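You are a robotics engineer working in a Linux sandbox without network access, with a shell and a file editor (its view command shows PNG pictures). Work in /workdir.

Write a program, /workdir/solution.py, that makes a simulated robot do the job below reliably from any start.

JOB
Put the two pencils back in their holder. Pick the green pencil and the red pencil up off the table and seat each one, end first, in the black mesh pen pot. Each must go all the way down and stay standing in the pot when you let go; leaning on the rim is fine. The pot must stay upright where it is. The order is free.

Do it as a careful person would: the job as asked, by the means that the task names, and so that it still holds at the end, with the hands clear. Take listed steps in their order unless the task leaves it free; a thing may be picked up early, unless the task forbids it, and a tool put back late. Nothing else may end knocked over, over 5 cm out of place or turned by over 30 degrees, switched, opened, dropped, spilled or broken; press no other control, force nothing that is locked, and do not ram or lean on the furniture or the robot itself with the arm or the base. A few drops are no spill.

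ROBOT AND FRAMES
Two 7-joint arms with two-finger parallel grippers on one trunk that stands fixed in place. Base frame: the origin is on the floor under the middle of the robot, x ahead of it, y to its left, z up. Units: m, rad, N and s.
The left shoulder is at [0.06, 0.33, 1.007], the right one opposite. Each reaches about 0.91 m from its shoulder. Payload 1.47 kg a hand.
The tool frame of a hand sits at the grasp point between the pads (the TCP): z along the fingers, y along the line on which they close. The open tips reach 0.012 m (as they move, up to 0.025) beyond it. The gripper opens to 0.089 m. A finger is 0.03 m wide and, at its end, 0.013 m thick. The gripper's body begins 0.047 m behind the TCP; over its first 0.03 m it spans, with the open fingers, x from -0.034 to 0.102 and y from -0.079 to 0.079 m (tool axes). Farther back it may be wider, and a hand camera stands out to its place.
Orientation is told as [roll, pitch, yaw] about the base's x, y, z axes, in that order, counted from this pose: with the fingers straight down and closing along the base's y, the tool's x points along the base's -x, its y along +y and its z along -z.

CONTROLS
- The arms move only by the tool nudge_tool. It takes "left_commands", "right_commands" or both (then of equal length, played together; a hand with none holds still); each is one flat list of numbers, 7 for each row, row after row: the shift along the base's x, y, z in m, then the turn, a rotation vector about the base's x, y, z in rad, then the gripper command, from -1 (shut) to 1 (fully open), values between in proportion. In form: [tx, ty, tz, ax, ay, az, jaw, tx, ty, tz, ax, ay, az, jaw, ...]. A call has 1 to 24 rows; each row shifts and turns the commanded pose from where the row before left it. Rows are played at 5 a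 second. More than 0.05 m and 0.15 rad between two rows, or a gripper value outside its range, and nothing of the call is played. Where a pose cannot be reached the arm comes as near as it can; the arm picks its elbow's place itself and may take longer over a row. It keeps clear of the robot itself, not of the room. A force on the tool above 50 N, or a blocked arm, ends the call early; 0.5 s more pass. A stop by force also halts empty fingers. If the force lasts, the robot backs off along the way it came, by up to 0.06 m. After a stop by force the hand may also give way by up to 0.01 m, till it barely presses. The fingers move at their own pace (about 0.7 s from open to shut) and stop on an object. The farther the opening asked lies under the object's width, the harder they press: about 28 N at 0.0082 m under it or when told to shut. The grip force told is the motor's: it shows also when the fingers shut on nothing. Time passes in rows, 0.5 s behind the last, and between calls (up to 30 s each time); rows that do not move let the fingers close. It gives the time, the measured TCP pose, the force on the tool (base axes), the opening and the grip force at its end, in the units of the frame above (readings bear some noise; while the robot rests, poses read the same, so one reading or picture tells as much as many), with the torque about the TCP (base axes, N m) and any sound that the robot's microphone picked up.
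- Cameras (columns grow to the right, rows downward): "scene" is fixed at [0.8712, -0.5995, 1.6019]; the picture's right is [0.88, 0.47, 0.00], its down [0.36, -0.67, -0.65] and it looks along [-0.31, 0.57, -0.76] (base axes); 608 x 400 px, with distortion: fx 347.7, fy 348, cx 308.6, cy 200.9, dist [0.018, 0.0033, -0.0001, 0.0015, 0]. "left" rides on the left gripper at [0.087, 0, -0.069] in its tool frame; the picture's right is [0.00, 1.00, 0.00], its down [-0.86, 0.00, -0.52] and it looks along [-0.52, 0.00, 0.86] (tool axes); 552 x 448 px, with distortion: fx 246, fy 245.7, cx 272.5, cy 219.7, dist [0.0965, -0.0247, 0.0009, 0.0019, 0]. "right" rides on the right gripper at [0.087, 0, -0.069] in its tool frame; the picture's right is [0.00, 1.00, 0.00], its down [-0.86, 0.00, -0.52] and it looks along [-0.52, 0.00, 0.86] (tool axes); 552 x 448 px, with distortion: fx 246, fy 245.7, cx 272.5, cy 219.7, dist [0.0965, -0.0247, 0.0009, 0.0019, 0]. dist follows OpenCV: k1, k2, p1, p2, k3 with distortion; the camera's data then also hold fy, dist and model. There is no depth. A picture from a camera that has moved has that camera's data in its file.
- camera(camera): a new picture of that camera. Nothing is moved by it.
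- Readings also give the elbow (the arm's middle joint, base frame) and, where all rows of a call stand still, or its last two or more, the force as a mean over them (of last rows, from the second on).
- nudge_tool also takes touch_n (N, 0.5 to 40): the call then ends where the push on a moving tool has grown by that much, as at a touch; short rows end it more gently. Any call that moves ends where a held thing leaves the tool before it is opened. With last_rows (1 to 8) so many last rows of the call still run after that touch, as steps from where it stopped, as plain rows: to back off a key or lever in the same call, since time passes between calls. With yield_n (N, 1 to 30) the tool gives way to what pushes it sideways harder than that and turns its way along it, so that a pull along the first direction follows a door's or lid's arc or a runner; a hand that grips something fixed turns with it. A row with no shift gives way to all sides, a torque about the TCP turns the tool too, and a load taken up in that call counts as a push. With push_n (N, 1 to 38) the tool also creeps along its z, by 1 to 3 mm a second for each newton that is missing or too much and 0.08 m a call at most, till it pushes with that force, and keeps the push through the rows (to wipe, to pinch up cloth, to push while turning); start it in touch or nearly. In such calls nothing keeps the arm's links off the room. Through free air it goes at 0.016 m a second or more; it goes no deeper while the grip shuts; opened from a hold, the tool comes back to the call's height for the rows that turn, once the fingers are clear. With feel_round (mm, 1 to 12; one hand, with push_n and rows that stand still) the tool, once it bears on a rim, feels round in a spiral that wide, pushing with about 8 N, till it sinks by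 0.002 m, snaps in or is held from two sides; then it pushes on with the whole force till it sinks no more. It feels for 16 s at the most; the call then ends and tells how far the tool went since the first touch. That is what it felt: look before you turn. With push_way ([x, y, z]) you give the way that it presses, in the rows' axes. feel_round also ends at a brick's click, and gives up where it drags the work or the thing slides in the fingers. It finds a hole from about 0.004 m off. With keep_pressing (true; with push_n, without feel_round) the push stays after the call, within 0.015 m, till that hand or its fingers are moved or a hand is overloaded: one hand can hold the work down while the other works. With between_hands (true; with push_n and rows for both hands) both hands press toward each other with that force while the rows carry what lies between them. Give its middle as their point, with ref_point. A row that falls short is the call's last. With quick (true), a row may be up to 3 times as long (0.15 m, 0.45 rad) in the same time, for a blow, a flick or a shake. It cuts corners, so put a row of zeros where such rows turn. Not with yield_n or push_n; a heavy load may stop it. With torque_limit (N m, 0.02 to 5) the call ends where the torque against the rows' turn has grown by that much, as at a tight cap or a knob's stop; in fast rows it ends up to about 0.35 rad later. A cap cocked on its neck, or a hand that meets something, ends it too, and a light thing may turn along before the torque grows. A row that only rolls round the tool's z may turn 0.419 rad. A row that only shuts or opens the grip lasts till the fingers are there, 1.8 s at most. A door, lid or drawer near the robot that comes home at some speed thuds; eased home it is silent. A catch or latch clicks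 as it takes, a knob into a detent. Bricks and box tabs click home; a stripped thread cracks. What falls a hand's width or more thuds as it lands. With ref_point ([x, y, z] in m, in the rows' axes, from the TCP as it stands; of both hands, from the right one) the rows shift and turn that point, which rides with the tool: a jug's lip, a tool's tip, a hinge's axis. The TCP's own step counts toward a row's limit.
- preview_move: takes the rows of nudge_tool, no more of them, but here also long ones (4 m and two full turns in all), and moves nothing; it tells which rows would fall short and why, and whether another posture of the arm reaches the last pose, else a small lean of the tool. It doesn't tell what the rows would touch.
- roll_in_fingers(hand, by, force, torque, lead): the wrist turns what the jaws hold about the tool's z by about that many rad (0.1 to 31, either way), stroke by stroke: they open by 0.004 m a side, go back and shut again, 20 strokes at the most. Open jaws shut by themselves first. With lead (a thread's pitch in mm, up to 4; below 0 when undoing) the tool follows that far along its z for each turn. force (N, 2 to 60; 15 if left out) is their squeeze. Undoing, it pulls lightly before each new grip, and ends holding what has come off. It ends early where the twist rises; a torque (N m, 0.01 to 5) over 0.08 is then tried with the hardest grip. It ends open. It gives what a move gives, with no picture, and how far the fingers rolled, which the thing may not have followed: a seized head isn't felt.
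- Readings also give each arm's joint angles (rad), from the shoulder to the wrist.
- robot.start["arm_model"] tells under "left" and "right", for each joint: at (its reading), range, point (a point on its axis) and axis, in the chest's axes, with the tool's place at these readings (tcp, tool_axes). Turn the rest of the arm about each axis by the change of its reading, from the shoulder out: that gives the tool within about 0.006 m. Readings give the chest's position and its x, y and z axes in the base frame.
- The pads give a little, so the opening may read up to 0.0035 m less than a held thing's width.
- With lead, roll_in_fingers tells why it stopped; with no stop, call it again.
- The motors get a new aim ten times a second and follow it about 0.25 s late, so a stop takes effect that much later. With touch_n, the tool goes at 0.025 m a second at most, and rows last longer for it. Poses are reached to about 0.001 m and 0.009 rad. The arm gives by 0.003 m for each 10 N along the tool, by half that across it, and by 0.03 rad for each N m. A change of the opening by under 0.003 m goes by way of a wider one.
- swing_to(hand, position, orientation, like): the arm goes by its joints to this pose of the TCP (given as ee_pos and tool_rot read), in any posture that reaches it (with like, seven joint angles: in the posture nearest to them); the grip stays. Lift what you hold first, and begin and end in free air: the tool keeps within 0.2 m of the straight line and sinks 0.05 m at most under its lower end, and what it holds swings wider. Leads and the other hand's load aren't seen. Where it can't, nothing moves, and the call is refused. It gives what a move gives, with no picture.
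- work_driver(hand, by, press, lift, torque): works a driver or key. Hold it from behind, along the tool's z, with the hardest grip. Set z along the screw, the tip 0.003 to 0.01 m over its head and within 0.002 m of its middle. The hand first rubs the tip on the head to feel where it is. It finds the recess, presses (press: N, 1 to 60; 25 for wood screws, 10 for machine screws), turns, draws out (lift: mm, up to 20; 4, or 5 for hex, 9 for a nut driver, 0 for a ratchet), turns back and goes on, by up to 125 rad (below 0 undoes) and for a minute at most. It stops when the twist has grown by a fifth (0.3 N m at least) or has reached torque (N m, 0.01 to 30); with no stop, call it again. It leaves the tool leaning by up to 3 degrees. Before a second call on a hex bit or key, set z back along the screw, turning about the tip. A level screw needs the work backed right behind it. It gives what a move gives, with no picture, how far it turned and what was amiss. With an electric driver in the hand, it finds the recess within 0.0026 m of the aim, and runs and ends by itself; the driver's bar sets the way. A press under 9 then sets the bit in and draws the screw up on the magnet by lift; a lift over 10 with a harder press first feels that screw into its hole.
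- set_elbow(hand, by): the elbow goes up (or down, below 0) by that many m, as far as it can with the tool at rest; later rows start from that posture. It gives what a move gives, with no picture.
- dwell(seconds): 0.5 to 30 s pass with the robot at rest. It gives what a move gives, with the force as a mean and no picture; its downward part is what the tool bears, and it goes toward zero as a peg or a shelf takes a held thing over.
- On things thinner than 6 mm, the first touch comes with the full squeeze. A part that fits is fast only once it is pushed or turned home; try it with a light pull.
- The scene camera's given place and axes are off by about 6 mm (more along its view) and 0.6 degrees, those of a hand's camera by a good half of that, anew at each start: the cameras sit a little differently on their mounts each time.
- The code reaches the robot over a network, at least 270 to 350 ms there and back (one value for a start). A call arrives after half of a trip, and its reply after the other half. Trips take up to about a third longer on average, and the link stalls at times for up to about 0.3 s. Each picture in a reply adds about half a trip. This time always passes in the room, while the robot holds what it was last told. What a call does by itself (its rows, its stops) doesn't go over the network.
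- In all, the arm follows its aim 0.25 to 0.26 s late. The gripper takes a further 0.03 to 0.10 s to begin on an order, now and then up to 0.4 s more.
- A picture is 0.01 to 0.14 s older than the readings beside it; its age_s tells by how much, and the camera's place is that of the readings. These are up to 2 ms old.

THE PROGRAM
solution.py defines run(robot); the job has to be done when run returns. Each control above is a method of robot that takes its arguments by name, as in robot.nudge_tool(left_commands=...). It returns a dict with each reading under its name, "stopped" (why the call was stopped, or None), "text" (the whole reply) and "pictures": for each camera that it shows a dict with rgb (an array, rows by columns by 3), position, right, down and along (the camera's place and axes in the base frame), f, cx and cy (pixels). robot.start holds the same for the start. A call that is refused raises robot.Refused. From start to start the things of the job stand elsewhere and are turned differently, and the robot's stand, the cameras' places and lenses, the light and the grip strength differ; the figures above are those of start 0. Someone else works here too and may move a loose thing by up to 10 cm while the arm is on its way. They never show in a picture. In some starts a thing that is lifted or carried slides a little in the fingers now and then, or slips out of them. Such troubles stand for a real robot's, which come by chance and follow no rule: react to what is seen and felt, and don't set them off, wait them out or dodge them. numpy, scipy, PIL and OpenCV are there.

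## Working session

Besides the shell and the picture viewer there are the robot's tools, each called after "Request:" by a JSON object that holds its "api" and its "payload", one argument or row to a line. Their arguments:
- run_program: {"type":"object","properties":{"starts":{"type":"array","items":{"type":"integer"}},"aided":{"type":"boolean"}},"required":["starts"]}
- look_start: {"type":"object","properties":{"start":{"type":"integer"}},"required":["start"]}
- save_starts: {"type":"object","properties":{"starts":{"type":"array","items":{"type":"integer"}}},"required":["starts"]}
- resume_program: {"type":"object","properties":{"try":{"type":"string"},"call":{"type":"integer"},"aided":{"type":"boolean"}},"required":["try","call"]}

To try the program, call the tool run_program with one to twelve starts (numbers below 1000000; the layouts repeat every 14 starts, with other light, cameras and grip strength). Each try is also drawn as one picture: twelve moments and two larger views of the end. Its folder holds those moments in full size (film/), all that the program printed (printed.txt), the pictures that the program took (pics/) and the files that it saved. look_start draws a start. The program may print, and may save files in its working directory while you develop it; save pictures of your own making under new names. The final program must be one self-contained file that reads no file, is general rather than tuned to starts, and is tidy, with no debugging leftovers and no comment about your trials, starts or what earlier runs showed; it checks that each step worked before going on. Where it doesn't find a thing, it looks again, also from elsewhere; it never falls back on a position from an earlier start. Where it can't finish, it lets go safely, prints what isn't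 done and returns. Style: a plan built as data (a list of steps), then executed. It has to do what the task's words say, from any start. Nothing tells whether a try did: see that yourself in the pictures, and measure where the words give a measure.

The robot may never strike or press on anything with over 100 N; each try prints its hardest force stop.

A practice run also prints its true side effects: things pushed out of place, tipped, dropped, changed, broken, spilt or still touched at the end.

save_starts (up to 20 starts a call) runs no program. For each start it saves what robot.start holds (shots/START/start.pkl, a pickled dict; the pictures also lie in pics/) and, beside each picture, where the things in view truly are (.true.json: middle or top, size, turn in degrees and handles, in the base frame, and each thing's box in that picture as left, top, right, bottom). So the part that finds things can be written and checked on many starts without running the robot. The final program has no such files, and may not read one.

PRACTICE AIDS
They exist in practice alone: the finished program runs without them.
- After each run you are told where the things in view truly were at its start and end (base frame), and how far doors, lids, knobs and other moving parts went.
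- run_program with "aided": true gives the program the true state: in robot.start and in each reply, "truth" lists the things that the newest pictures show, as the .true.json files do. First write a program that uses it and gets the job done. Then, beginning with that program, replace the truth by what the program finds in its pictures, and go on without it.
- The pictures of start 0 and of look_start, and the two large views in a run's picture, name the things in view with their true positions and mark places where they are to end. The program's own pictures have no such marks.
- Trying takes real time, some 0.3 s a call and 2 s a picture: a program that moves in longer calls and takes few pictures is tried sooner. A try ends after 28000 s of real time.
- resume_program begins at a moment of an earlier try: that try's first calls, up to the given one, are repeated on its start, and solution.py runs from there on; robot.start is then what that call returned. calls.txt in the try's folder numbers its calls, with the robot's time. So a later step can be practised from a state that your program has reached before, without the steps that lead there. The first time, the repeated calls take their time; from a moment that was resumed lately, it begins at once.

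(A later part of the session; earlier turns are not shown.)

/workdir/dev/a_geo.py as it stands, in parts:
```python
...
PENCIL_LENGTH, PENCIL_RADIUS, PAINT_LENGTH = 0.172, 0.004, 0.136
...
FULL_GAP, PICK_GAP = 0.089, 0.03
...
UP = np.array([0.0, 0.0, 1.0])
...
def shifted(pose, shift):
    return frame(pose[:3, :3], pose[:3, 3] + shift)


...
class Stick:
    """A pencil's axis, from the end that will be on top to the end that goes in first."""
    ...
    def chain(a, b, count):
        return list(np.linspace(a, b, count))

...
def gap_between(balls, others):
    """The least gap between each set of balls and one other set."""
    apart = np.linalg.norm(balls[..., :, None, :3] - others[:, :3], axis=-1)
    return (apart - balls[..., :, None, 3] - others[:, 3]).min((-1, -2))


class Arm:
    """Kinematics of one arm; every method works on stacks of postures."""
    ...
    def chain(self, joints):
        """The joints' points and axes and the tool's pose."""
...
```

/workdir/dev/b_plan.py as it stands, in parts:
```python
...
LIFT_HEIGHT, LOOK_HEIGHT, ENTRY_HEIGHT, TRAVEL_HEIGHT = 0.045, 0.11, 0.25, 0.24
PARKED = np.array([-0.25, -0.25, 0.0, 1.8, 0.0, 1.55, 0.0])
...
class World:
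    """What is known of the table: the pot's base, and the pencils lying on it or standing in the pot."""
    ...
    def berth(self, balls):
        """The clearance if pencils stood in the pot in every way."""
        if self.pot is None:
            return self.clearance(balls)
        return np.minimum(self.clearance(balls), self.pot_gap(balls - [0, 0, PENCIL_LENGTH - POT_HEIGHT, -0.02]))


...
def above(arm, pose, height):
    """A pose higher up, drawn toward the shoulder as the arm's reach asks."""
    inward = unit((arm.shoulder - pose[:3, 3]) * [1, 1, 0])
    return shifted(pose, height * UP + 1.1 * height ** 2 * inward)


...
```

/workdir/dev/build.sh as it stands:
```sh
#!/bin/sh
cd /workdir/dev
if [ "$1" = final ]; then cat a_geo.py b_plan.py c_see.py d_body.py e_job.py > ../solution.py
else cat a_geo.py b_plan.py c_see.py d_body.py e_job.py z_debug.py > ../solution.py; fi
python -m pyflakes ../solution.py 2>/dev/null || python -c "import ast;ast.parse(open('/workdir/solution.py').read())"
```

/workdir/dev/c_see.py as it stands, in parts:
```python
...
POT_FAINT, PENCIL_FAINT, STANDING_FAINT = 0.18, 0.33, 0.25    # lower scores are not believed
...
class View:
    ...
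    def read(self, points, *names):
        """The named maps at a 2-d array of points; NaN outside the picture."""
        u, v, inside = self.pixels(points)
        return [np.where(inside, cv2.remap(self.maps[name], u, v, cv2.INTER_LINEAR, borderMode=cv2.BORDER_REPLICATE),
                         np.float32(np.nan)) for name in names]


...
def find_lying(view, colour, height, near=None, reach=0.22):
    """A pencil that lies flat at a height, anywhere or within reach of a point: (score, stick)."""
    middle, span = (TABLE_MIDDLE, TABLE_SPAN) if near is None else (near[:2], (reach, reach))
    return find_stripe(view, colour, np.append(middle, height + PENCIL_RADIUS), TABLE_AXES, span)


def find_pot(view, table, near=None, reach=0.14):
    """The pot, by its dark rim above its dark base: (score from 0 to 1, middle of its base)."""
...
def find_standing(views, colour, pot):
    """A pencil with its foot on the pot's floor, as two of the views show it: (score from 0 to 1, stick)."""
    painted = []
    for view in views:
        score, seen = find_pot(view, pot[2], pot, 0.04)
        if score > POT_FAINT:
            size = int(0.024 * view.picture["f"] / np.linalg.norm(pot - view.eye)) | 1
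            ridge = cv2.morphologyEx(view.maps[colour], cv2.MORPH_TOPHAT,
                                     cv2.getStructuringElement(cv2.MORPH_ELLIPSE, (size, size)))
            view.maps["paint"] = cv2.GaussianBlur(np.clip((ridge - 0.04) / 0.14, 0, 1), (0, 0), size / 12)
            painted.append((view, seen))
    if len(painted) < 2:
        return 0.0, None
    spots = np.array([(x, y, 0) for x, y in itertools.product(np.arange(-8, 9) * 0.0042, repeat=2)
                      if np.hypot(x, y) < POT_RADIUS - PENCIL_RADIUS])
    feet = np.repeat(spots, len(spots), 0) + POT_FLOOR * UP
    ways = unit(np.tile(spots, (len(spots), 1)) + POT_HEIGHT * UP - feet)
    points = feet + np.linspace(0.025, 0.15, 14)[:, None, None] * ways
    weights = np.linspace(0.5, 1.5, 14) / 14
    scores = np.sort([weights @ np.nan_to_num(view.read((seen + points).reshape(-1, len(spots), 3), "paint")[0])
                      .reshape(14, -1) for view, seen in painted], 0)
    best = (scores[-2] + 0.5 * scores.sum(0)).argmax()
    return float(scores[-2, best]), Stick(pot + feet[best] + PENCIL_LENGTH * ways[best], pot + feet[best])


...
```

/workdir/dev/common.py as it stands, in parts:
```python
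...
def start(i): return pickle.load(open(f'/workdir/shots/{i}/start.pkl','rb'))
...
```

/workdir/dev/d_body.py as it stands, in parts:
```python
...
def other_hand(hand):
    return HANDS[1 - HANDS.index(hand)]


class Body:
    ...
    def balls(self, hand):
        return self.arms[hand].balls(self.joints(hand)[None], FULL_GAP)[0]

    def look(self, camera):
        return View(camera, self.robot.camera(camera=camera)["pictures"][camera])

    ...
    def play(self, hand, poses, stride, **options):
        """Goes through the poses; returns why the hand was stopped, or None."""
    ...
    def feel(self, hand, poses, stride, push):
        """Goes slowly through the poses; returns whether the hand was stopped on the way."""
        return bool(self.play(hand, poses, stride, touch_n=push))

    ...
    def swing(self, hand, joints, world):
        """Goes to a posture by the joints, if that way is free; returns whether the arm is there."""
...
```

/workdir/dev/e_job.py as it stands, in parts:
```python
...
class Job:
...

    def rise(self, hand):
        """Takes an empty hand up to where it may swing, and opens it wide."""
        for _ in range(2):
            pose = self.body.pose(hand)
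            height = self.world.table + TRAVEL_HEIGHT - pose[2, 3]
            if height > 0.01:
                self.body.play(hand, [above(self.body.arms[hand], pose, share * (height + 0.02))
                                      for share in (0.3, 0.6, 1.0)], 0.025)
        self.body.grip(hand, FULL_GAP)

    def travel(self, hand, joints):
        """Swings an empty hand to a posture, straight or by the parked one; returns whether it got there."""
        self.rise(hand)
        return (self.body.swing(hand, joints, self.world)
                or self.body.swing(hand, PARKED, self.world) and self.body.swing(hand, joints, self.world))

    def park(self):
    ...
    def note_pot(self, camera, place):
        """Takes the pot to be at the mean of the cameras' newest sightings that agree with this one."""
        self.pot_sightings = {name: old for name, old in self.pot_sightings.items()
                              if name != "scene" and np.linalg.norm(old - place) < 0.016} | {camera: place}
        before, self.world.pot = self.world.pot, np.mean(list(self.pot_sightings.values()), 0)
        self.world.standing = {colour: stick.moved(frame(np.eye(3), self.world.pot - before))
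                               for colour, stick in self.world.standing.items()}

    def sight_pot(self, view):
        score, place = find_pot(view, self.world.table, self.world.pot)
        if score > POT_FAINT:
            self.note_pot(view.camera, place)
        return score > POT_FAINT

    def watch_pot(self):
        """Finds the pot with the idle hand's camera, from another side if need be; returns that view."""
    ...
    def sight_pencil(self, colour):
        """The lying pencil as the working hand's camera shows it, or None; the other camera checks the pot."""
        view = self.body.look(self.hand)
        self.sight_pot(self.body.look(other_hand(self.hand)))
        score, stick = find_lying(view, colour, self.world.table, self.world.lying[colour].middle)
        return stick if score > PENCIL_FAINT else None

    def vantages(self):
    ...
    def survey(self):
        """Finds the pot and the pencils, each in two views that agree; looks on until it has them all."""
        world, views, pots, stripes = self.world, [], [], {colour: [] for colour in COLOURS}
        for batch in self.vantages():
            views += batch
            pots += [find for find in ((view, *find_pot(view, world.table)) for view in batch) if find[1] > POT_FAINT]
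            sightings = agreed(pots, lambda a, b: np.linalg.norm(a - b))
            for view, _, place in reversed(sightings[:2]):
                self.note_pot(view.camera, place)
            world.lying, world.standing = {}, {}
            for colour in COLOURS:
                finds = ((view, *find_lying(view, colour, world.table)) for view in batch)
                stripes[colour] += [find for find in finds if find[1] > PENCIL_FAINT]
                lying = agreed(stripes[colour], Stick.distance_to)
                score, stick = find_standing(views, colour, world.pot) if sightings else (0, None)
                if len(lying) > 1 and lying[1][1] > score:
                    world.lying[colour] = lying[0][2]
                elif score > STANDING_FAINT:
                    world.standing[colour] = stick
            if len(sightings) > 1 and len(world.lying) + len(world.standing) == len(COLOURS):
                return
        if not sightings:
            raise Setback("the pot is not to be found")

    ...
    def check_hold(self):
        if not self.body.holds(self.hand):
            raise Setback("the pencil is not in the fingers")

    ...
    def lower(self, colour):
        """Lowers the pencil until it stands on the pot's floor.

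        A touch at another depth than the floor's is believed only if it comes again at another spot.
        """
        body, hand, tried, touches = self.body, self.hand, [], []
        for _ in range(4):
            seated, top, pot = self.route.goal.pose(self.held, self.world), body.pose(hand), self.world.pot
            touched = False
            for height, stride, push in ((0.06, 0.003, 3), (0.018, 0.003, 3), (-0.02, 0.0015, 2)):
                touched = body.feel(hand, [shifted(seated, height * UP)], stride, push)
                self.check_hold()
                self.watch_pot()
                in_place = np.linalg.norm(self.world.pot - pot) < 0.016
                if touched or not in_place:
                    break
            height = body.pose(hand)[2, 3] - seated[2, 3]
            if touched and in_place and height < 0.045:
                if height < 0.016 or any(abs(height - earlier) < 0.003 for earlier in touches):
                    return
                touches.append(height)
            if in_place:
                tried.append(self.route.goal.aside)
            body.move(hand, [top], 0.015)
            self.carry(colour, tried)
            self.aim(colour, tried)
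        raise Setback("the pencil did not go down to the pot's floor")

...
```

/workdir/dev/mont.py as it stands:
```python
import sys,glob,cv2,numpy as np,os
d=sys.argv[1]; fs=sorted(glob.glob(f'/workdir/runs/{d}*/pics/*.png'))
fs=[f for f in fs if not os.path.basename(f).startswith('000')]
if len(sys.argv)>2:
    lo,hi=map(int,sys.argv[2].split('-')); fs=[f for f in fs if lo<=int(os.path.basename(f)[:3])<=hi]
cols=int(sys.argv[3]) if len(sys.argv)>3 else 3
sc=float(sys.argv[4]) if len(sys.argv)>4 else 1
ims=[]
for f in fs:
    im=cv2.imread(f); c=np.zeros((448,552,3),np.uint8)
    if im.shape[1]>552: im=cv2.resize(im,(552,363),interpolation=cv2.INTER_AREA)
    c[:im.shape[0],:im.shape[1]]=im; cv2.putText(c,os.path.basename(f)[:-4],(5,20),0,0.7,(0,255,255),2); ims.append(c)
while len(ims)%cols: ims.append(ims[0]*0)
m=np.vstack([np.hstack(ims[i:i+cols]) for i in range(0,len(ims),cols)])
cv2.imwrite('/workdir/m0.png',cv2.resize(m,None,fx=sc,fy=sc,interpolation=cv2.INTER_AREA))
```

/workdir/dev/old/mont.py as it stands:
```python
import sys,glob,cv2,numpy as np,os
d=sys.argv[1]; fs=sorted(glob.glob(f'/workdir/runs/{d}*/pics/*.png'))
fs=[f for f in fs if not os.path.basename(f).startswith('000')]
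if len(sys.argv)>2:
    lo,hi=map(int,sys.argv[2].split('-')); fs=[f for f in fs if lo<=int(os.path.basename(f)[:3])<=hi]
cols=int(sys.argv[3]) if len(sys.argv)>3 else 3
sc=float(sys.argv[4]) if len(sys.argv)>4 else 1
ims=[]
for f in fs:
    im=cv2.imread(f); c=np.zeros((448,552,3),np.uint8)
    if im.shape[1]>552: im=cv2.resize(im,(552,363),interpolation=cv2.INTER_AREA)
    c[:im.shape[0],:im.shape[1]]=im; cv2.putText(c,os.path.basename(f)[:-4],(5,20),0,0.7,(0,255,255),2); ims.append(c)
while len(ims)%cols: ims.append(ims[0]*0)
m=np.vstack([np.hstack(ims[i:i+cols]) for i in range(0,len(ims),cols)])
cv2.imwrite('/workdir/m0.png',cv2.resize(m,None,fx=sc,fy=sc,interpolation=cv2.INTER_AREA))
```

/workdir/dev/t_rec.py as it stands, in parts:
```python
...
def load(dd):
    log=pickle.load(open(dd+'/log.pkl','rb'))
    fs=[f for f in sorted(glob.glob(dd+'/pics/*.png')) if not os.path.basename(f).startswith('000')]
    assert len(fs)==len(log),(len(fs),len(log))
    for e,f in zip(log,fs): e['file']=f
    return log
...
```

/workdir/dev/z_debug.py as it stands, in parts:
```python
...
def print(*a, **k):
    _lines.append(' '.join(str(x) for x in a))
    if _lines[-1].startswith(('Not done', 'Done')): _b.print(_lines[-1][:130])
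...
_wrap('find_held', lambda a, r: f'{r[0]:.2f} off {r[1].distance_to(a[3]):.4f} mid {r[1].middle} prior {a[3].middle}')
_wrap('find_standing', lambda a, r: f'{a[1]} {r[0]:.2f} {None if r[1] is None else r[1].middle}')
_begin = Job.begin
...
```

View /workdir/m1.png

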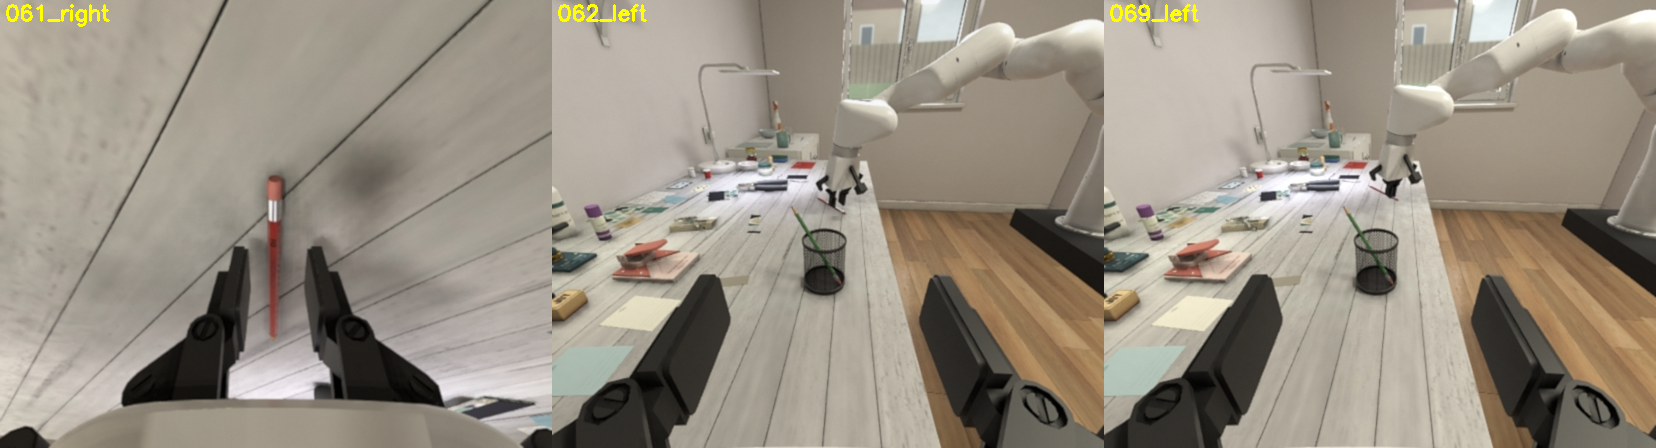

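```bash
cd /workdir; ls runs/008_start26/pics/*.png | xargs -n1 basename | tr '\n' ' '; echo; sed -n 60,75p runs/008_start26/calls.txt | cut -c1-150; echo; ls runs/008_start23/pics/*.png | xargs -n1 basename | tr '\n' ' '; grep -n camera runs/008_start23/calls.txt | cut -c1-60 | tr '\n' ';'
```

```text
000_left.png 000_right.png 000_scene.png 005_left.png 006_right.png 007_scene.png 012_left.png 013_right.png 019_left.png 020_right.png 026_right.png 030_right.png 034_right.png 036_right.png 039_right.png 046_left.png 047_right.png 049_scene.png 055_right.png 056_left.png 061_right.png 062_left.png 069_left.png 074_left.png 079_left.png 081_left.png 084_left.png 086_left.png 089_left.png 105_left.png 106_right.png 107_scene.png 112_right.png 113_left.png 118_right.png 119_left.png 123_right.png 124_left.png 126_right.png 127_left.png 132_right.png 133_left.png 139_left.png 143_left.png 148_left.png 151_left.png 154_left.png 156_left.png 158_left.png 173_left.png 174_right.png 175_scene.png 180_right.png 181_left.png 185_right.png 186_left.png 192_left.png 196_left.png 201_left.png 203_left.png 205_left.png 212_left.png 213_right.png 214_scene.png 
60 146.0 s nudge_tool
61 146.3 s camera
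62 150.2 s nudge_tool
63 150.5 s camera
64 154.3 s nudge_tool
65 154.7 s camera
66 157.5 s swing_to
67 157.8 s camera
68 164.1 s swing_to
69 164.4 s camera
70 166.9 s swing_to
71 170.1 s nudge_tool
72 170.9 s preview_move
73 175.1 s nudge_tool
74 179.4 s nudge_tool
75 182.1 s nudge_tool

000_left.png 000_right.png 000_scene.png 006_left.png 007_right.png 012_left.png 014_right.png 019_left.png 020_right.png 022_left.png 023_right.png 029_left.png 030_right.png 035_left.png 036_right.png 041_left.png 042_right.png 048_right.png 053_right.png 058_right.png 060_right.png 064_right.png 072_left.png 073_right.png 074_scene.png 079_right.png 080_left.png 085_right.png 086_left.png 092_left.png 097_left.png 103_left.png 105_left.png 109_left.png 111_left.png 114_left.png 130_left.png 131_right.png 132_scene.png 137_right.png 138_left.png 143_right.png 144_left.png 149_left.png 153_left.png 157_left.png 160_left.png 162_left.png 169_left.png 170_right.png 171_scene.png 4:4 22.9 s camera;5:5 23.4 s camera;9:9 32.0 s camera;10:10 32.6 s camera;14:14 37.8 s camera;15:15 38.3 s camera;17:17 40.2 s camera;18:18 40.7 s camera;22:22 49.3 s camera;23:23 49.8 s camera;27:27 55.0 s camera;28:28 55.5 s camera;32:32 64.8 s camera;33:33 65.3 s camera;38:38 73.4 s camera;42:42 82.3 s camera;45:45 89.6 s camera;47:47 93.7 s camera;50:50 99.3 s camera;56:56 112.4 s camera;57:57 112.9 s camera;58:58 113.4 s camera;62:62 129.9 s camera;63:63 130.4 s camera;67:67 139.1 s camera;68:68 139.6 s camera;73:73 147.9 s camera;77:77 157.0 s camera;81:81 168.4 s camera;83:83 172.8 s camera;86:86 178.5 s camera;88:88 184.0 s camera;90:90 189.7 s camera;103:103 224.6 s camera;104:104 225.1 s camera;105:105 225.6 s camera;109:109 251.0 s camera;110:110 251.6 s camera;114:114 260.1 s camera;115:115 260.6 s camera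;120:120 268.9 s camera;123:123 275.8 s camera;127:127 287.3 s camera;129:129 291.5 s camera;131:131 295.6 s camera;137:137 307.1 s camera;138:138 307.6 s camera;139:139 308.1 s camera;
```

```bash
cd /workdir; python dev/mont.py 008_start26 79-89 3 1; cp m0.png m1.png; python dev/mont.py 008_start23 103-114 3 1; python - <<'E'
import cv2,numpy as np
a=cv2.imread('/workdir/m1.png');b=cv2.imread('/workdir/m0.png')
cv2.imwrite('/workdir/m2.png',cv2.resize(np.vstack([a,b]),None,fx=.85,fy=.85,interpolation=cv2.INTER_AREA))
E
```

```text
(no output)
```

View /workdir/m2.png

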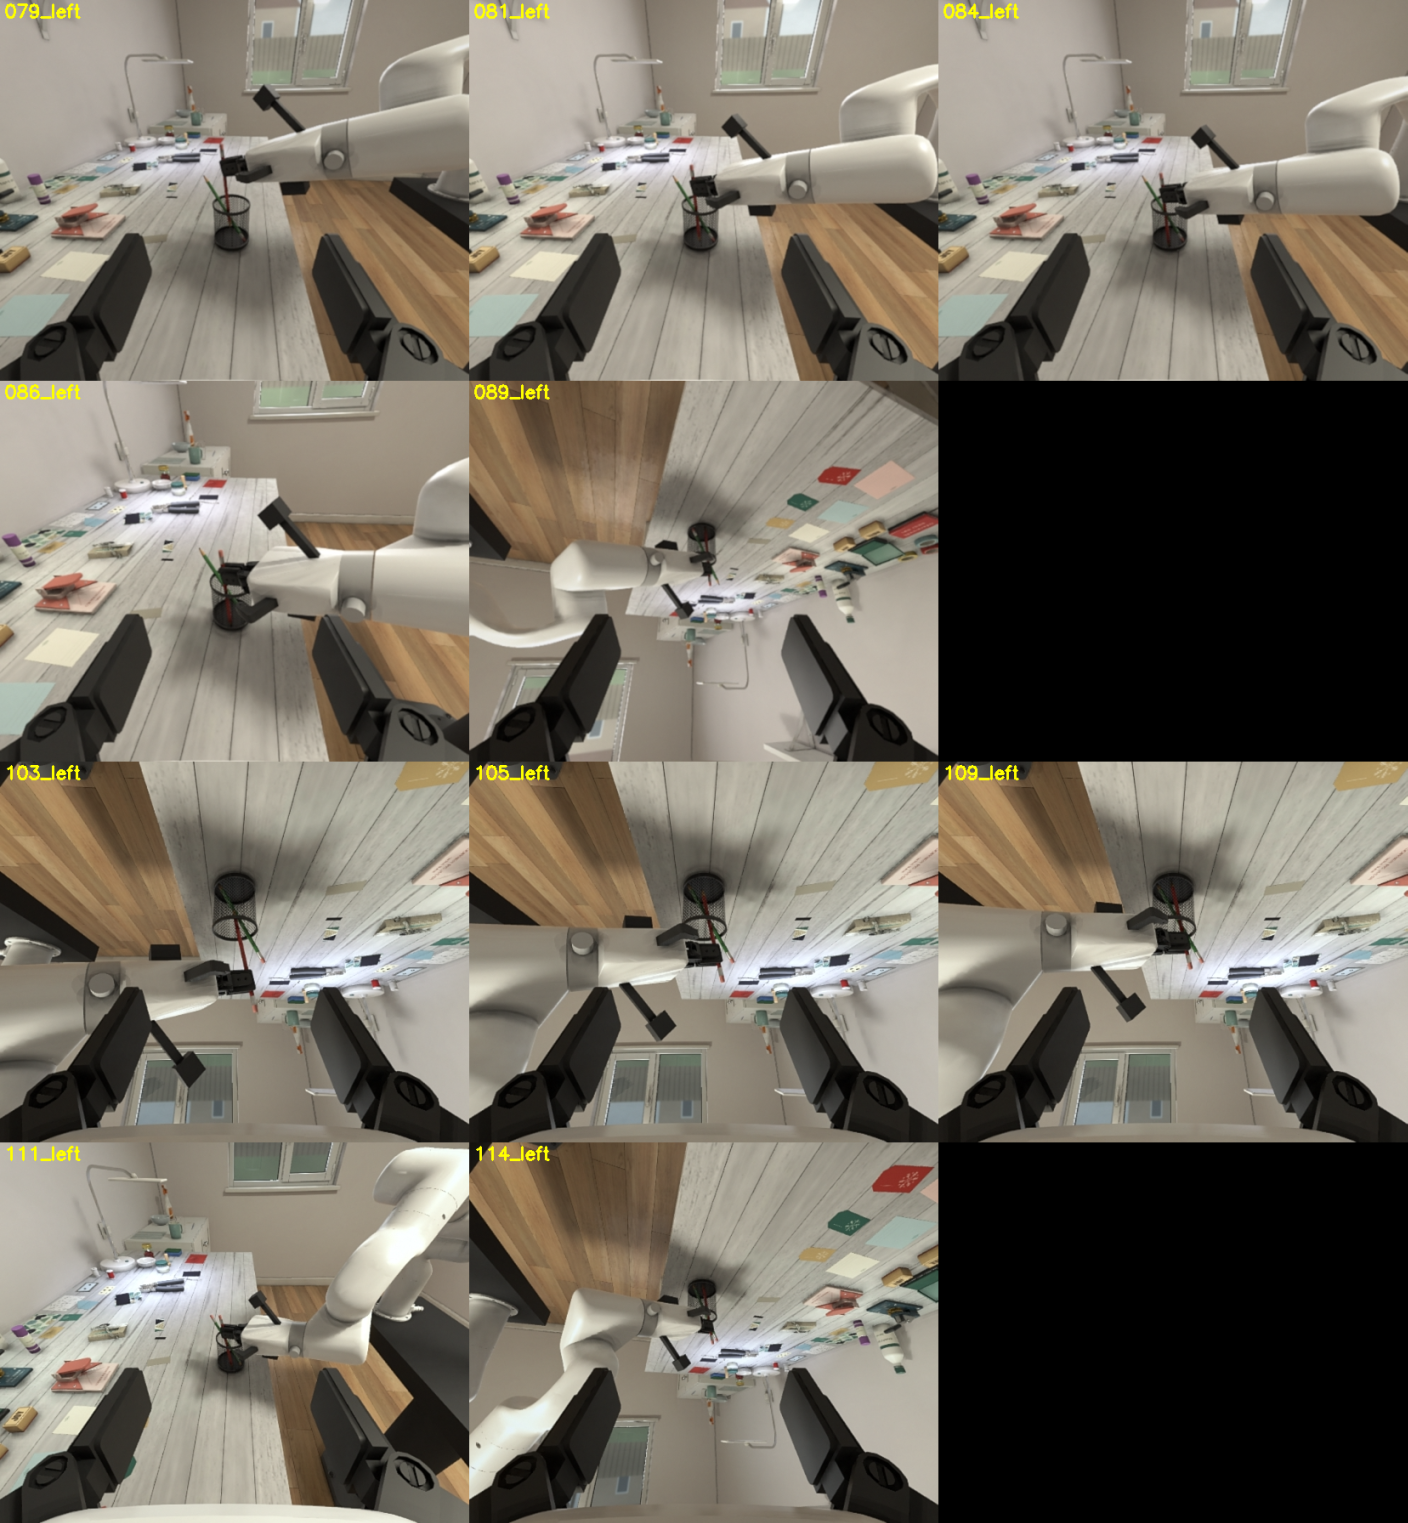

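```bash
cd /workdir/dev; cat t_plan.py common.py; cat t_mc.py; cat > t_park.py <<'E'
import pickle,sys,numpy as np
exec(''.join(open(f'/workdir/dev/{f}.py').read() for f in ('a_geo','b_plan','c_see','d_body','e_job')))
np.set_printoptions(precision=3,suppress=True,linewidth=200)
st=pickle.load(open('/workdir/shots/16/start.pkl','rb'))
arm=Arm(st,'right'); left=Arm(st,'left')
q=np.array([1.76,0.66,-1.17,1.76,-0.29,0.71,1.36])
w=World(pot=np.array([0.677,0.021,0.76]))
js=np.linspace(q,PARKED,30)
b=arm.balls(js,FULL_GAP)
print(w.berth(b)); print(gap_between(b,left.balls(PARKED[None],FULL_GAP)[0])); print(arm.chain(js)[2][::3,:3,3])
E
python t_park.py
```

```text
from common import *
exec(''.join(open(f).read() for f in ('a_geo.py','b_plan.py','c_see.py','d_body.py','e_job.py')))
import time,sys
def world_of(i):
    T=json.load(open(f'/workdir/shots/{i%14}/pics/000_scene.true.json'))['things']
    P=[o for o in T if o['name']=='pencil']; pot=[o for o in T if o['name']=='pen pot'][0]
    w=World(pot=np.array(pot['centre'][:2]+[0.76]))
    for c,o in zip(('green','red'),P): w.lying[c]=Stick.around(np.array(o['centre']),level(np.radians(o['yaw'])))
    return w
class R:
    def __init__(s,i): s.start=start(i)
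def stand(w,c,heading):
    a=level(heading); foot=w.pot-0.025*a+0.003*UP; rim=w.pot+0.034*a+0.098*UP
    w.standing[c]=Stick(foot+0.172*unit(rim-foot),foot); w.lying.pop(c,None)
def show(r): return f'{r.hand} tilt {r.grasp.tilt} flip {r.grasp.flip} back {r.grasp.back} skew {r.grasp.skew} '+(f'head {r.goal.heading:.2f} {r.goal.lean} {r.goal.aside}' if isinstance(r.goal,Seat) else f'rest {r.goal.place.middle[:2].round(2)} {r.goal.heading:.1f}')
if __name__=='__main__':
  for i in map(int,sys.argv[1:]) if len(sys.argv)>1 else range(14):
    job=Job(R(i)); w=job.world=world_of(i)
    for c in sorted(w.lying,key=lambda n:w.pot_gap(w.lying[n].balls())):
        t=time.time(); r=job.seat_route(c)
        if r is None:
            r=job.relay_route(c)
            if r is None: print(i,c,'NONE'); continue
            print(i,c,'RELAY',show(r),'%.1fs'%(time.time()-t)); w.lying[c]=r.goal.place; r=job.seat_route(c)
        o=other_hand(r.hand); lo=next(lookouts(job.body.arms[o],w,w.pot+0.13*UP,0.45,r.swept,(),r),None)
        print(i,c,show(r),'%.1fs'%(time.time()-t),None if lo is None else job.body.arms[o].chain(lo[None])[2][0,:3,3].round(2))
        stand(w,c,r.goal.heading)
import json, pickle, numpy as np, cv2
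np.set_printoptions(precision=4,suppress=True,linewidth=160)
def loadpic(path):
    p=json.load(open(path[:-4]+'.json'))
    for k in ('position','right','down','along','dist'): p[k]=np.array(p[k],float)
    p['rgb']=cv2.imread(path)[:,:,::-1].copy()
    return p
def start(i): return pickle.load(open(f'/workdir/shots/{i}/start.pkl','rb'))
def truth(i):
    t={}
    for c in ('scene','left','right'):
        for o in json.load(open(f'/workdir/shots/{i}/pics/000_{c}.true.json'))['things']:
            t[(o['name'],tuple(o['centre']))]=o
    return list(t.values())
def proj(p,X):
    X=np.asarray(X,float); d=X-p['position']
    z=d@p['along']; x=d@p['right']/z; y=d@p['down']/z
    k1,k2,p1,p2,k3=p['dist']; r2=x*x+y*y; f=1+r2*(k1+r2*(k2+r2*k3))
    return np.stack([p['f']*(x*f+2*p1*x*y+p2*(r2+2*x*x))+p['cx'],p['fy']*(y*f+p1*(r2+2*y*y)+2*p2*x*y)+p['cy']],-1)
def ray(p,uv):
    K=np.array([[p['f'],0,p['cx']],[0,p['fy'],p['cy']],[0,0,1]])
    n=cv2.undistortPoints(np.array(uv,float).reshape(-1,1,2),K,np.array(p['dist'],float)).reshape(-1,2)
    return n[:,:1]*p['right']+n[:,1:]*p['down']+p['along']
def hit(p,uv,ax,val):
    r=ray(p,uv); return p['position']+r*((val-p['position'][ax])/r[:,ax])[:,None]
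def tri(ps,uvs):
    A=np.zeros((3,3));b=np.zeros(3)
    for p,uv in zip(ps,uvs):
        r=ray(p,uv)[0]; r/=np.linalg.norm(r); M=np.eye(3)-np.outer(r,r); A+=M; b+=M@p['position']
    return np.linalg.solve(A,b)
from t_plan import *
mode,seed,n=sys.argv[1],int(sys.argv[2]),int(sys.argv[3])
rng=np.random.default_rng(seed); jobs={}; stat={'direct':0,'relay':0,'none':0}
for k in range(n):
    i=int(rng.integers(14))
    job=jobs.setdefault(i,None) or jobs.__setitem__(i,Job(R(i))) or jobs[i]
    edge=job.table_map.front_edge
    while True:
        w=job.world=world_of(i); c=COLOURS[rng.integers(2)]; o=COLOURS[c=='green']
        if rng.random()<0.5: stand(w,o,bearing(w.pot-job.body.arms[HANDS[o=='red']].shoulder))
        st=w.lying[c]
        if mode=='move': w.lying[c]=Stick.around(st.middle+rng.uniform(.05,.1)*level(rng.uniform(0,7)),st.way)
        elif mode=='pot':
            d=rng.uniform(.05,.1)*level(rng.uniform(0,7)); w.pot=w.pot+d; w.standing={a:b.moved(frame(np.eye(3),d)) for a,b in w.standing.items()}
        else:
            m=st.middle+(w.pot-st.middle)*rng.uniform(0.3,1)+rng.normal(0,.06,3); m[2]=.764
            w.lying[c]=Stick.around(m,level(rng.uniform(0,7)))
        st=w.lying[c]
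        if w.pot_gap(st.balls())>0 and st.middle[0]>edge+0.02 and w.pot[0]>edge+0.03: break
    t=time.time(); r=job.seat_route(c); kind='direct'
    if r is None: r=job.relay_route(c); kind='relay' if r else 'none'
    stat[kind]+=1
    if kind=='none': print(i,c,'NONE',st.middle[:2].round(2),int(np.degrees(bearing(st.way))),'pot',w.pot[:2].round(2),'gap %.3f'%w.pot_gap(st.balls()),list(w.standing),'%.0fs'%(time.time()-t),flush=True)
print(mode,stat)
[ 0.051  0.026  0.009 -0.001 -0.003  0.007  0.022  0.036  0.048  0.064  0.082  0.1    0.119  0.138  0.157  0.167  0.167  0.167  0.167  0.167  0.167  0.167  0.167  0.167  0.167  0.167  0.167  0.167
  0.167  0.167]
[0.191 0.205 0.221 0.241 0.262 0.284 0.308 0.332 0.356 0.38  0.405 0.419 0.431 0.442 0.452 0.461 0.47  0.478 0.485 0.491 0.496 0.499 0.5   0.5   0.5   0.5   0.5   0.499 0.495 0.489]
[[ 0.579  0.043  1.005]
 [ 0.604 -0.033  0.981]
 [ 0.615 -0.102  0.969]
 [ 0.615 -0.164  0.968]
 [ 0.608 -0.22   0.979]
 [ 0.594 -0.27   0.998]
 [ 0.574 -0.316  1.026]
 [ 0.548 -0.357  1.058]
 [ 0.516 -0.391  1.092]
 [ 0.479 -0.418  1.125]]
```

```bash
cd /workdir/dev; cp e_job.py old/e_job_008.py; cp c_see.py old/c_see_008.py; python - <<'E'
import re
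s=open('e_job.py').read()
def rep(a,b):
    global s
    assert s.count(a)==1,a
    s=s.replace(a,b)
rep('''    def rise(self, hand):
        """Takes an empty hand up to where it may swing, and opens it wide."""
        for _ in range(2):
            pose = self.body.pose(hand)
            height = self.world.table + TRAVEL_HEIGHT - pose[2, 3]
            if height > 0.01:
                self.body.play(hand, [above(self.body.arms[hand], pose, share * (height + 0.02))
''','''    def rise(self, hand, height=TRAVEL_HEIGHT):
        """Takes an empty hand up to where it may swing, and opens it wide."""
        for _ in range(2):
            pose = self.body.pose(hand)
            missing = self.world.table + height - pose[2, 3]
            if missing > 0.01:
                self.body.play(hand, [above(self.body.arms[hand], pose, share * (missing + 0.02))
''')
rep('''        self.rise(hand)
        return (self.body.swing(hand, joints, self.world)
                or self.body.swing(hand, PARKED, self.world) and self.body.swing(hand, joints, self.world))
''','''        swing = functools.partial(self.body.swing, hand, world=self.world)
        for height in (TRAVEL_HEIGHT, TRAVEL_HEIGHT + 0.1):
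            self.rise(hand, height)
            if swing(joints) or swing(PARKED) and swing(joints):
                return True
        return False
''')
rep('''        score, place = find_pot(view, self.world.table, self.world.pot)
        if score > POT_FAINT:
            self.note_pot(view.camera, place)
        return score > POT_FAINT
''','''        """Whether the view shows the pot; to be believed in a new place, it has to show clearly."""
        score, place = find_pot(view, self.world.table, self.world.pot)
        seen = score > (POT_FAINT if np.linalg.norm(place - self.world.pot) < 0.02 else 1.6 * POT_FAINT)
        if seen:
            self.note_pot(view.camera, place)
        return seen
''')
rep('''        score, stick = find_lying(view, colour, self.world.table, self.world.lying[colour].middle)
        return stick if score > PENCIL_FAINT else None
''','''        before = self.world.lying[colour].middle
        score, stick = find_lying(view, colour, self.world.table, before)
        return stick if score > PENCIL_FAINT and np.linalg.norm(stick.middle - before) < 0.14 else None
''')
rep('''        """Finds the pot and the pencils, each in two views that agree; looks on until it has them all."""
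''','''        """Finds the pot and the pencils, each in two views that agree; looks on until it has them all.

        From one side, a standing pencil can look like a lying one: it takes clearly more support to decide.
        """
''')
rep('''                score, stick = find_standing(views, colour, world.pot) if sightings else (0, None)
                if len(lying) > 1 and lying[1][1] > score:
                    world.lying[colour] = lying[0][2]
                elif score > STANDING_FAINT:
                    world.standing[colour] = stick
''','''                scores, stick = find_standing(views, colour, world.pot) if sightings else ([], None)
                lead = support([score for _, score, _ in lying]) - support(scores)
                if lead > 0.5:
                    world.lying[colour] = lying[0][2]
                elif lead < -0.5:
                    world.standing[colour] = stick
''')
rep('''            touched = False
            for height, stride, push in ((0.06, 0.003, 3), (0.018, 0.003, 3), (-0.02, 0.0015, 2)):
                touched = body.feel(hand, [shifted(seated, height * UP)], stride, push)
                self.check_hold()
                self.watch_pot()
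                in_place = np.linalg.norm(self.world.pot - pot) < 0.016
                if touched or not in_place:
                    break
            height''','''            touched = body.feel(hand, [shifted(seated, 0.06 * UP)], 0.003, 3)
            self.check_hold()
            self.watch_pot()
            if not touched and np.linalg.norm(self.world.pot - pot) < 0.016:
                touched = (body.feel(hand, [shifted(seated, 0.018 * UP)], 0.003, 3)
                           or body.feel(hand, [shifted(seated, -0.02 * UP)], 0.0015, 2))
                self.check_hold()
                self.sight_pot(body.look(other_hand(hand)))
            in_place = np.linalg.norm(self.world.pot - pot) < 0.016
            height''')
open('e_job.py','w').write(s)
s=open('c_see.py').read()
rep('''as two of the views show it: (score from 0 to 1, stick)."""''','''as the views show it: (scores of those that do, stick)."""''')
rep('''        return 0.0, None
''','''        return [], None
''')
rep('''    return float(scores[-2, best]), Stick(pot + feet[best] + PENCIL_LENGTH * ways[best], pot + feet[best])
''','''    foot = pot + feet[best]
    return scores[scores[:, best] > STANDING_FAINT, best], Stick(foot + PENCIL_LENGTH * ways[best], foot)
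''')
s+='''

def support(scores):
    """How well views with these scores vouch for a find; one view alone cannot."""
    return sum(scores) if len(scores) > 1 else 0.0
'''
open('c_see.py','w').write(s)
s=open('z_debug.py').read()
rep("f'{a[1]} {r[0]:.2f} {None","f'{a[1]} {np.round(r[0],2)} {None")
open('z_debug.py','w').write(s)
E
./build.sh; grep -h "find_standing" ../runs/00[78]*/debug.txt | awk '{print $3}' | sort -n | uniq -c | awk '{printf "%s:%s ", $2,$1}'
```

```text
0.00:76 0.01:16 0.02:5 0.03:5 0.04:3 0.05:3 0.07:1 0.08:2 0.24:1 0.38:1 0.39:1 0.41:1 0.46:1 0.53:1 0.57:1 0.58:2 0.65:1 0.67:1 0.69:1 0.70:2 0.72:1 0.74:1 0.75:4 0.76:1 0.78:1 0.79:2 0.80:7 0.81:7 0.82:10 0.83:7 0.84:6 0.85:6 0.86:7 0.87:4 0.88:3 0.89:6 0.90:3 0.91:3 0.92:2 0.94:2 
```

Request:
{"api": "run_program", "payload": {
  "starts": [30,31,32,33,34,35,36,37,38,39,40,41],
  "aided": true
}}

```text
start 30: the program ran to its end; ended at 312 s after 141 calls; force stops 0; side effects: none; picture: runs/009_start30/film.png
truly, at the start (base frame, m): pencil middle [0.869, 0.117, 0.764], turned 16.0 degrees; pen pot middle [0.676, 0.02, 0.809], turned 20.0 degrees; pencil middle [0.827, -0.281, 0.764], turned -46.0 degrees
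truly, at the end (base frame, m): pencil middle [0.69, 0.015, 0.835], turned 168.0 degrees; pen pot middle [0.676, 0.02, 0.809], turned 20.0 degrees; pencil middle [0.693, 0.024, 0.84], turned 143.0 degrees
truly, parts that move: corner rounder lever turns from 0 (shut) to 16 (open) degrees: -0 at the start, -0 to -0 on the way, -0 at the end; finished flipbook cover turns from 0 (shut) to 160 (open) degrees: -0 at the start, -0 to -0 on the way, -0 at the end; corner rounder punch slides from 0 (shut) to 7 (open) mm: -0 at the start, -0 to -0 on the way, -0 at the end; finished flipbook flap turns from -8 (shut) to 150 (open) degrees: -0 at the start, -0 to -0 on the way, -0 at the end; punch pliers handle turns from 0 (shut) to 19 (open) degrees: -0 at the start, -0 to -0 on the way, -0 at the end; closure flap turns from 0 (shut) to 178 (open) degrees: 163 at the start, 163 to 163 on the way, 163 at the end
Done: both pencils stand in the pot.

start 31: the program ran to its end; ended at 326 s after 128 calls; force stops 0; side effects: none; picture: runs/009_start31/film.png
truly, at the start (base frame, m): pencil middle [0.687, 0.066, 0.764], turned -54.0 degrees; pen pot middle [0.784, -0.25, 0.809], turned 135.0 degrees; pencil middle [0.765, -0.416, 0.764], turned 94.0 degrees
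truly, at the end (base frame, m): pencil middle [0.797, -0.24, 0.835], turned -166.0 degrees; pen pot middle [0.784, -0.25, 0.809], turned 135.0 degrees; pencil middle [0.8, -0.247, 0.836], turned 14.0 degrees
truly, parts that move: punch pliers handle turns from 0 (shut) to 19 (open) degrees: -0 at the start, -0 to -0 on the way, -0 at the end; closure flap turns from 0 (shut) to 178 (open) degrees: 163 at the start, 163 to 163 on the way, 163 at the end; finished flipbook flap turns from -8 (shut) to 150 (open) degrees: -0 at the start, -0 to -0 on the way, -0 at the end; finished flipbook cover turns from 0 (shut) to 160 (open) degrees: -0 at the start, -0 to -0 on the way, -0 at the end
Done: both pencils stand in the pot.

start 32: the program ran to its end; ended at 171 s after 74 calls; force stops 0; side effects: none; picture: runs/009_start32/film.png
truly, at the start (base frame, m): pencil middle [0.657, 0.25, 0.764], turned 74.0 degrees; pen pot middle [0.633, -0.003, 0.809], turned 16.0 degrees; pencil middle [0.678, -0.301, 0.764], turned 87.0 degrees
truly, at the end (base frame, m): pencil middle [0.648, -0.002, 0.835], turned 171.0 degrees; pen pot middle [0.633, -0.003, 0.809], turned 16.0 degrees; pencil middle [0.648, -0.01, 0.835], turned 171.0 degrees
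truly, parts that move: punch pliers handle turns from 0 (shut) to 19 (open) degrees: -0 at the start, -0 to -0 on the way, -0 at the end; closure flap turns from 0 (shut) to 178 (open) degrees: 163 at the start, 163 to 163 on the way, 163 at the end
Done: both pencils stand in the pot.

start 33: the program ran to its end; ended at 156 s after 68 calls; force stops 0; side effects: none; picture: runs/009_start33/film.png
truly, at the start (base frame, m): pencil middle [0.711, 0.044, 0.764], turned -178.0 degrees; pen pot middle [0.681, -0.048, 0.809], turned -154.0 degrees; pencil middle [0.58, -0.066, 0.764], turned -87.0 degrees
truly, at the end (base frame, m): pencil middle [0.695, -0.04, 0.836], turned 24.0 degrees; pen pot middle [0.681, -0.048, 0.809], turned -154.0 degrees; pencil middle [0.697, -0.048, 0.838], turned 31.0 degrees
truly, parts that move: corner rounder lever turns from 0 (shut) to 16 (open) degrees: -0 at the start, -0 to -0 on the way, -0 at the end; corner rounder punch slides from 0 (shut) to 7 (open) mm: -0 at the start, -0 to -0 on the way, -0 at the end; finished flipbook cover turns from 0 (shut) to 160 (open) degrees: -0 at the start, -0 to -0 on the way, -0 at the end
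Done: both pencils stand in the pot.

start 34: the program ran to its end; ended at 471 s after 216 calls; force stops 0; side effects: none; picture: runs/009_start34/film.png
truly, at the start (base frame, m): pencil middle [0.798, 0.051, 0.764], turned -49.0 degrees; pen pot middle [0.815, -0.165, 0.809], turned -41.0 degrees; pencil middle [0.686, -0.3, 0.764], turned 87.0 degrees
truly, at the end (base frame, m): pencil middle [0.832, -0.166, 0.836], turned 14.0 degrees; pen pot middle [0.815, -0.165, 0.809], turned -41.0 degrees; pencil middle [0.829, -0.158, 0.835], turned -165.0 degrees
truly, parts that move: corner rounder lever turns from 0 (shut) to 16 (open) degrees: -0 at the start, -0 to -0 on the way, -0 at the end; punch pliers handle turns from 0 (shut) to 19 (open) degrees: -0 at the start, -0 to -0 on the way, -0 at the end; finished flipbook cover turns from 0 (shut) to 160 (open) degrees: -0 at the start, -0 to -0 on the way, -0 at the end; finished flipbook flap turns from -8 (shut) to 150 (open) degrees: -0 at the start, -0 to -0 on the way, -0 at the end; closure flap turns from 0 (shut) to 178 (open) degrees: 163 at the start, 163 to 163 on the way, 163 at the end; corner rounder punch slides from 0 (shut) to 7 (open) mm: -0 at the start, -0 to -0 on the way, -0 at the end
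Done: both pencils stand in the pot.

start 35: the program ran to its end; ended at 265 s after 97 calls; force stops 0; side effects: none; picture: runs/009_start35/film.png
truly, at the start (base frame, m): pencil middle [0.828, 0.205, 0.764], turned 54.0 degrees; pen pot middle [0.677, -0.076, 0.809], turned 87.0 degrees; pencil middle [0.816, -0.319, 0.764], turned 133.0 degrees
truly, at the end (base frame, m): pencil middle [0.687, -0.06, 0.836], turned -158.0 degrees; pen pot middle [0.677, -0.076, 0.809], turned 87.0 degrees; pencil middle [0.692, -0.069, 0.835], turned 26.0 degrees
truly, parts that move: punch pliers handle turns from 0 (shut) to 19 (open) degrees: -0 at the start, -0 to -0 on the way, -0 at the end; finished flipbook cover turns from 0 (shut) to 160 (open) degrees: -0 at the start, -0 to -0 on the way, -0 at the end; finished flipbook flap turns from -8 (shut) to 150 (open) degrees: -0 at the start, -0 to -0 on the way, -0 at the end; closure flap turns from 0 (shut) to 178 (open) degrees: 163 at the start, 163 to 163 on the way, 163 at the end; white flipbook page turns from 0 (shut) to 125 (open) degrees: -0 at the start, -0 to -0 on the way, -0 at the end; corner rounder lever turns from 0 (shut) to 16 (open) degrees: -0 at the start, -0 to -0 on the way, -0 at the end; corner rounder punch slides from 0 (shut) to 7 (open) mm: -0 at the start, -0 to -0 on the way, -0 at the end
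Done: both pencils stand in the pot.

start 36: the program ran to its end; ended at 530 s after 230 calls; force stops 0; side effects: none; picture: runs/009_start36/film.png
truly, at the start (base frame, m): pencil middle [0.634, 0.236, 0.764], turned -35.0 degrees; pen pot middle [0.78, 0.13, 0.809], turned 24.0 degrees; pencil middle [0.673, -0.357, 0.764], turned -143.0 degrees
truly, at the end (base frame, m): pencil middle [0.794, 0.137, 0.835], turned -148.0 degrees; pen pot middle [0.78, 0.13, 0.809], turned 24.0 degrees; pencil middle [0.79, 0.146, 0.837], turned 28.0 degrees
truly, parts that move: corner rounder lever turns from 0 (shut) to 16 (open) degrees: -0 at the start, -0 to -0 on the way, -0 at the end; punch pliers handle turns from 0 (shut) to 19 (open) degrees: -0 at the start, -0 to -0 on the way, -0 at the end; finished flipbook cover turns from 0 (shut) to 160 (open) degrees: -0 at the start, -0 to -0 on the way, -0 at the end; finished flipbook flap turns from -8 (shut) to 150 (open) degrees: -0 at the start, -0 to -0 on the way, -0 at the end
Done: both pencils stand in the pot.

start 37: the program ran to its end; ended at 176 s after 71 calls; force stops 0; side effects: none; picture: runs/009_start37/film.png
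truly, at the start (base frame, m): pencil middle [0.605, 0.185, 0.764], turned -101.0 degrees; pen pot middle [0.68, -0.018, 0.809], turned -154.0 degrees; pencil middle [0.709, -0.446, 0.764], turned 64.0 degrees
truly, at the end (base frame, m): pencil middle [0.697, -0.017, 0.836], turned -16.0 degrees; pen pot middle [0.68, -0.018, 0.809], turned -154.0 degrees; pencil middle [0.693, -0.031, 0.838], turned -177.0 degrees
truly, parts that move: corner rounder lever turns from 0 (shut) to 16 (open) degrees: -0 at the start, -0 to -0 on the way, -0 at the end; corner rounder punch slides from 0 (shut) to 7 (open) mm: -0 at the start, -0 to -0 on the way, -0 at the end; punch pliers handle turns from 0 (shut) to 19 (open) degrees: -0 at the start, -0 to -0 on the way, -0 at the end; closure flap turns from 0 (shut) to 178 (open) degrees: 163 at the start, 163 to 163 on the way, 163 at the end
Done: both pencils stand in the pot.

start 38: the program ran to its end; ended at 260 s after 110 calls; force stops 0; side effects: none; picture: runs/009_start38/film.png
truly, at the start (base frame, m): pencil middle [0.816, 0.239, 0.764], turned 35.0 degrees; pen pot middle [0.861, -0.162, 0.809], turned -10.0 degrees; pencil middle [0.735, -0.225, 0.764], turned -124.0 degrees
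truly, at the end (base frame, m): pencil middle [0.873, -0.156, 0.838], turned 0.0 degrees; pen pot middle [0.861, -0.162, 0.809], turned -10.0 degrees; pencil middle [0.877, -0.163, 0.836], turned 7.0 degrees
truly, parts that move: corner rounder lever turns from 0 (shut) to 16 (open) degrees: -0 at the start, -0 to -0 on the way, -0 at the end; punch pliers handle turns from 0 (shut) to 19 (open) degrees: -0 at the start, -0 to -0 on the way, -0 at the end; closure flap turns from 0 (shut) to 178 (open) degrees: 163 at the start, 163 to 163 on the way, 163 at the end; finished flipbook cover turns from 0 (shut) to 160 (open) degrees: -0 at the start, -0 to -0 on the way, -0 at the end; finished flipbook flap turns from -8 (shut) to 150 (open) degrees: -0 at the start, -0 to -0 on the way, -0 at the end; corner rounder punch slides from 0 (shut) to 7 (open) mm: -0 at the start, -0 to -0 on the way, -0 at the end
Done: both pencils stand in the pot.

start 39: the program ran to its end; ended at 187 s after 73 calls; force stops 0; side effects: none; picture: runs/009_start39/film.png
truly, at the start (base frame, m): pencil middle [0.69, 0.08, 0.764], turned 154.0 degrees; pen pot middle [0.687, -0.147, 0.809], turned -6.0 degrees; pencil middle [0.571, -0.121, 0.764], turned 62.0 degrees
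truly, at the end (base frame, m): pencil middle [0.705, -0.15, 0.839], turned 30.0 degrees; pen pot middle [0.687, -0.147, 0.809], turned -6.0 degrees; pencil middle [0.701, -0.138, 0.835], turned -167.0 degrees
truly, parts that move: corner rounder lever turns from 0 (shut) to 16 (open) degrees: -0 at the start, -0 to -0 on the way, -0 at the end; finished flipbook cover turns from 0 (shut) to 160 (open) degrees: -0 at the start, -0 to -0 on the way, -0 at the end; finished flipbook flap turns from -8 (shut) to 150 (open) degrees: -0 at the start, -0 to -0 on the way, -0 at the end; punch pliers handle turns from 0 (shut) to 19 (open) degrees: -0 at the start, -0 to -0 on the way, -0 at the end; corner rounder punch slides from 0 (shut) to 7 (open) mm: -0 at the start, -0 to -0 on the way, -0 at the end
Done: both pencils stand in the pot.

start 40: the program ran to its end; ended at 273 s after 122 calls; force stops 0; side effects: none; picture: runs/009_start40/film.png
truly, at the start (base frame, m): pencil middle [0.692, 0.172, 0.764], turned 132.0 degrees; pen pot middle [0.762, 0.01, 0.809], turned -37.0 degrees; pencil middle [0.781, -0.382, 0.764], turned -51.0 degrees
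truly, at the end (base frame, m): pencil middle [0.779, 0.006, 0.836], turned -1.0 degrees; pen pot middle [0.762, 0.01, 0.809], turned -37.0 degrees; pencil middle [0.777, 0.014, 0.835], turned 179.0 degrees
truly, parts that move: corner rounder lever turns from 0 (shut) to 16 (open) degrees: -0 at the start, -0 to -0 on the way, -0 at the end; punch pliers handle turns from 0 (shut) to 19 (open) degrees: -0 at the start, -0 to -0 on the way, -0 at the end; closure flap turns from 0 (shut) to 178 (open) degrees: 163 at the start, 163 to 163 on the way, 163 at the end; finished flipbook cover turns from 0 (shut) to 160 (open) degrees: -0 at the start, -0 to -0 on the way, -0 at the end; finished flipbook flap turns from -8 (shut) to 150 (open) degrees: -0 at the start, -0 to -0 on the way, -0 at the end; corner rounder punch slides from 0 (shut) to 7 (open) mm: -0 at the start, -0 to -0 on the way, -0 at the end
Done: both pencils stand in the pot.

start 41: the program ran to its end; ended at 170 s after 69 calls; force stops 0; side effects: none; picture: runs/009_start41/film.png
truly, at the start (base frame, m): pencil middle [0.689, 0.205, 0.764], turned -68.0 degrees; pen pot middle [0.744, -0.223, 0.809], turned 17.0 degrees; pencil middle [0.65, -0.262, 0.764], turned -91.0 degrees
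truly, at the end (base frame, m): pencil middle [0.758, -0.212, 0.838], turned 173.0 degrees; pen pot middle [0.744, -0.223, 0.809], turned 17.0 degrees; pencil middle [0.76, -0.223, 0.836], turned 5.0 degrees
truly, parts that move: corner rounder lever turns from 0 (shut) to 16 (open) degrees: -0 at the start, -0 to -0 on the way, -0 at the end; punch pliers handle turns from 0 (shut) to 19 (open) degrees: -0 at the start, -0 to -0 on the way, -0 at the end; closure flap turns from 0 (shut) to 178 (open) degrees: 163 at the start, 163 to 163 on the way, 163 at the end; corner rounder punch slides from 0 (shut) to 7 (open) mm: -0 at the start, -0 to -0 on the way, -0 at the end; finished flipbook cover turns from 0 (shut) to 160 (open) degrees: -0 at the start, -0 to -0 on the way, -0 at the end; finished flipbook flap turns from -8 (shut) to 150 (open) degrees: -0 at the start, -0 to -0 on the way, -0 at the end
Done: both pencils stand in the pot.
```

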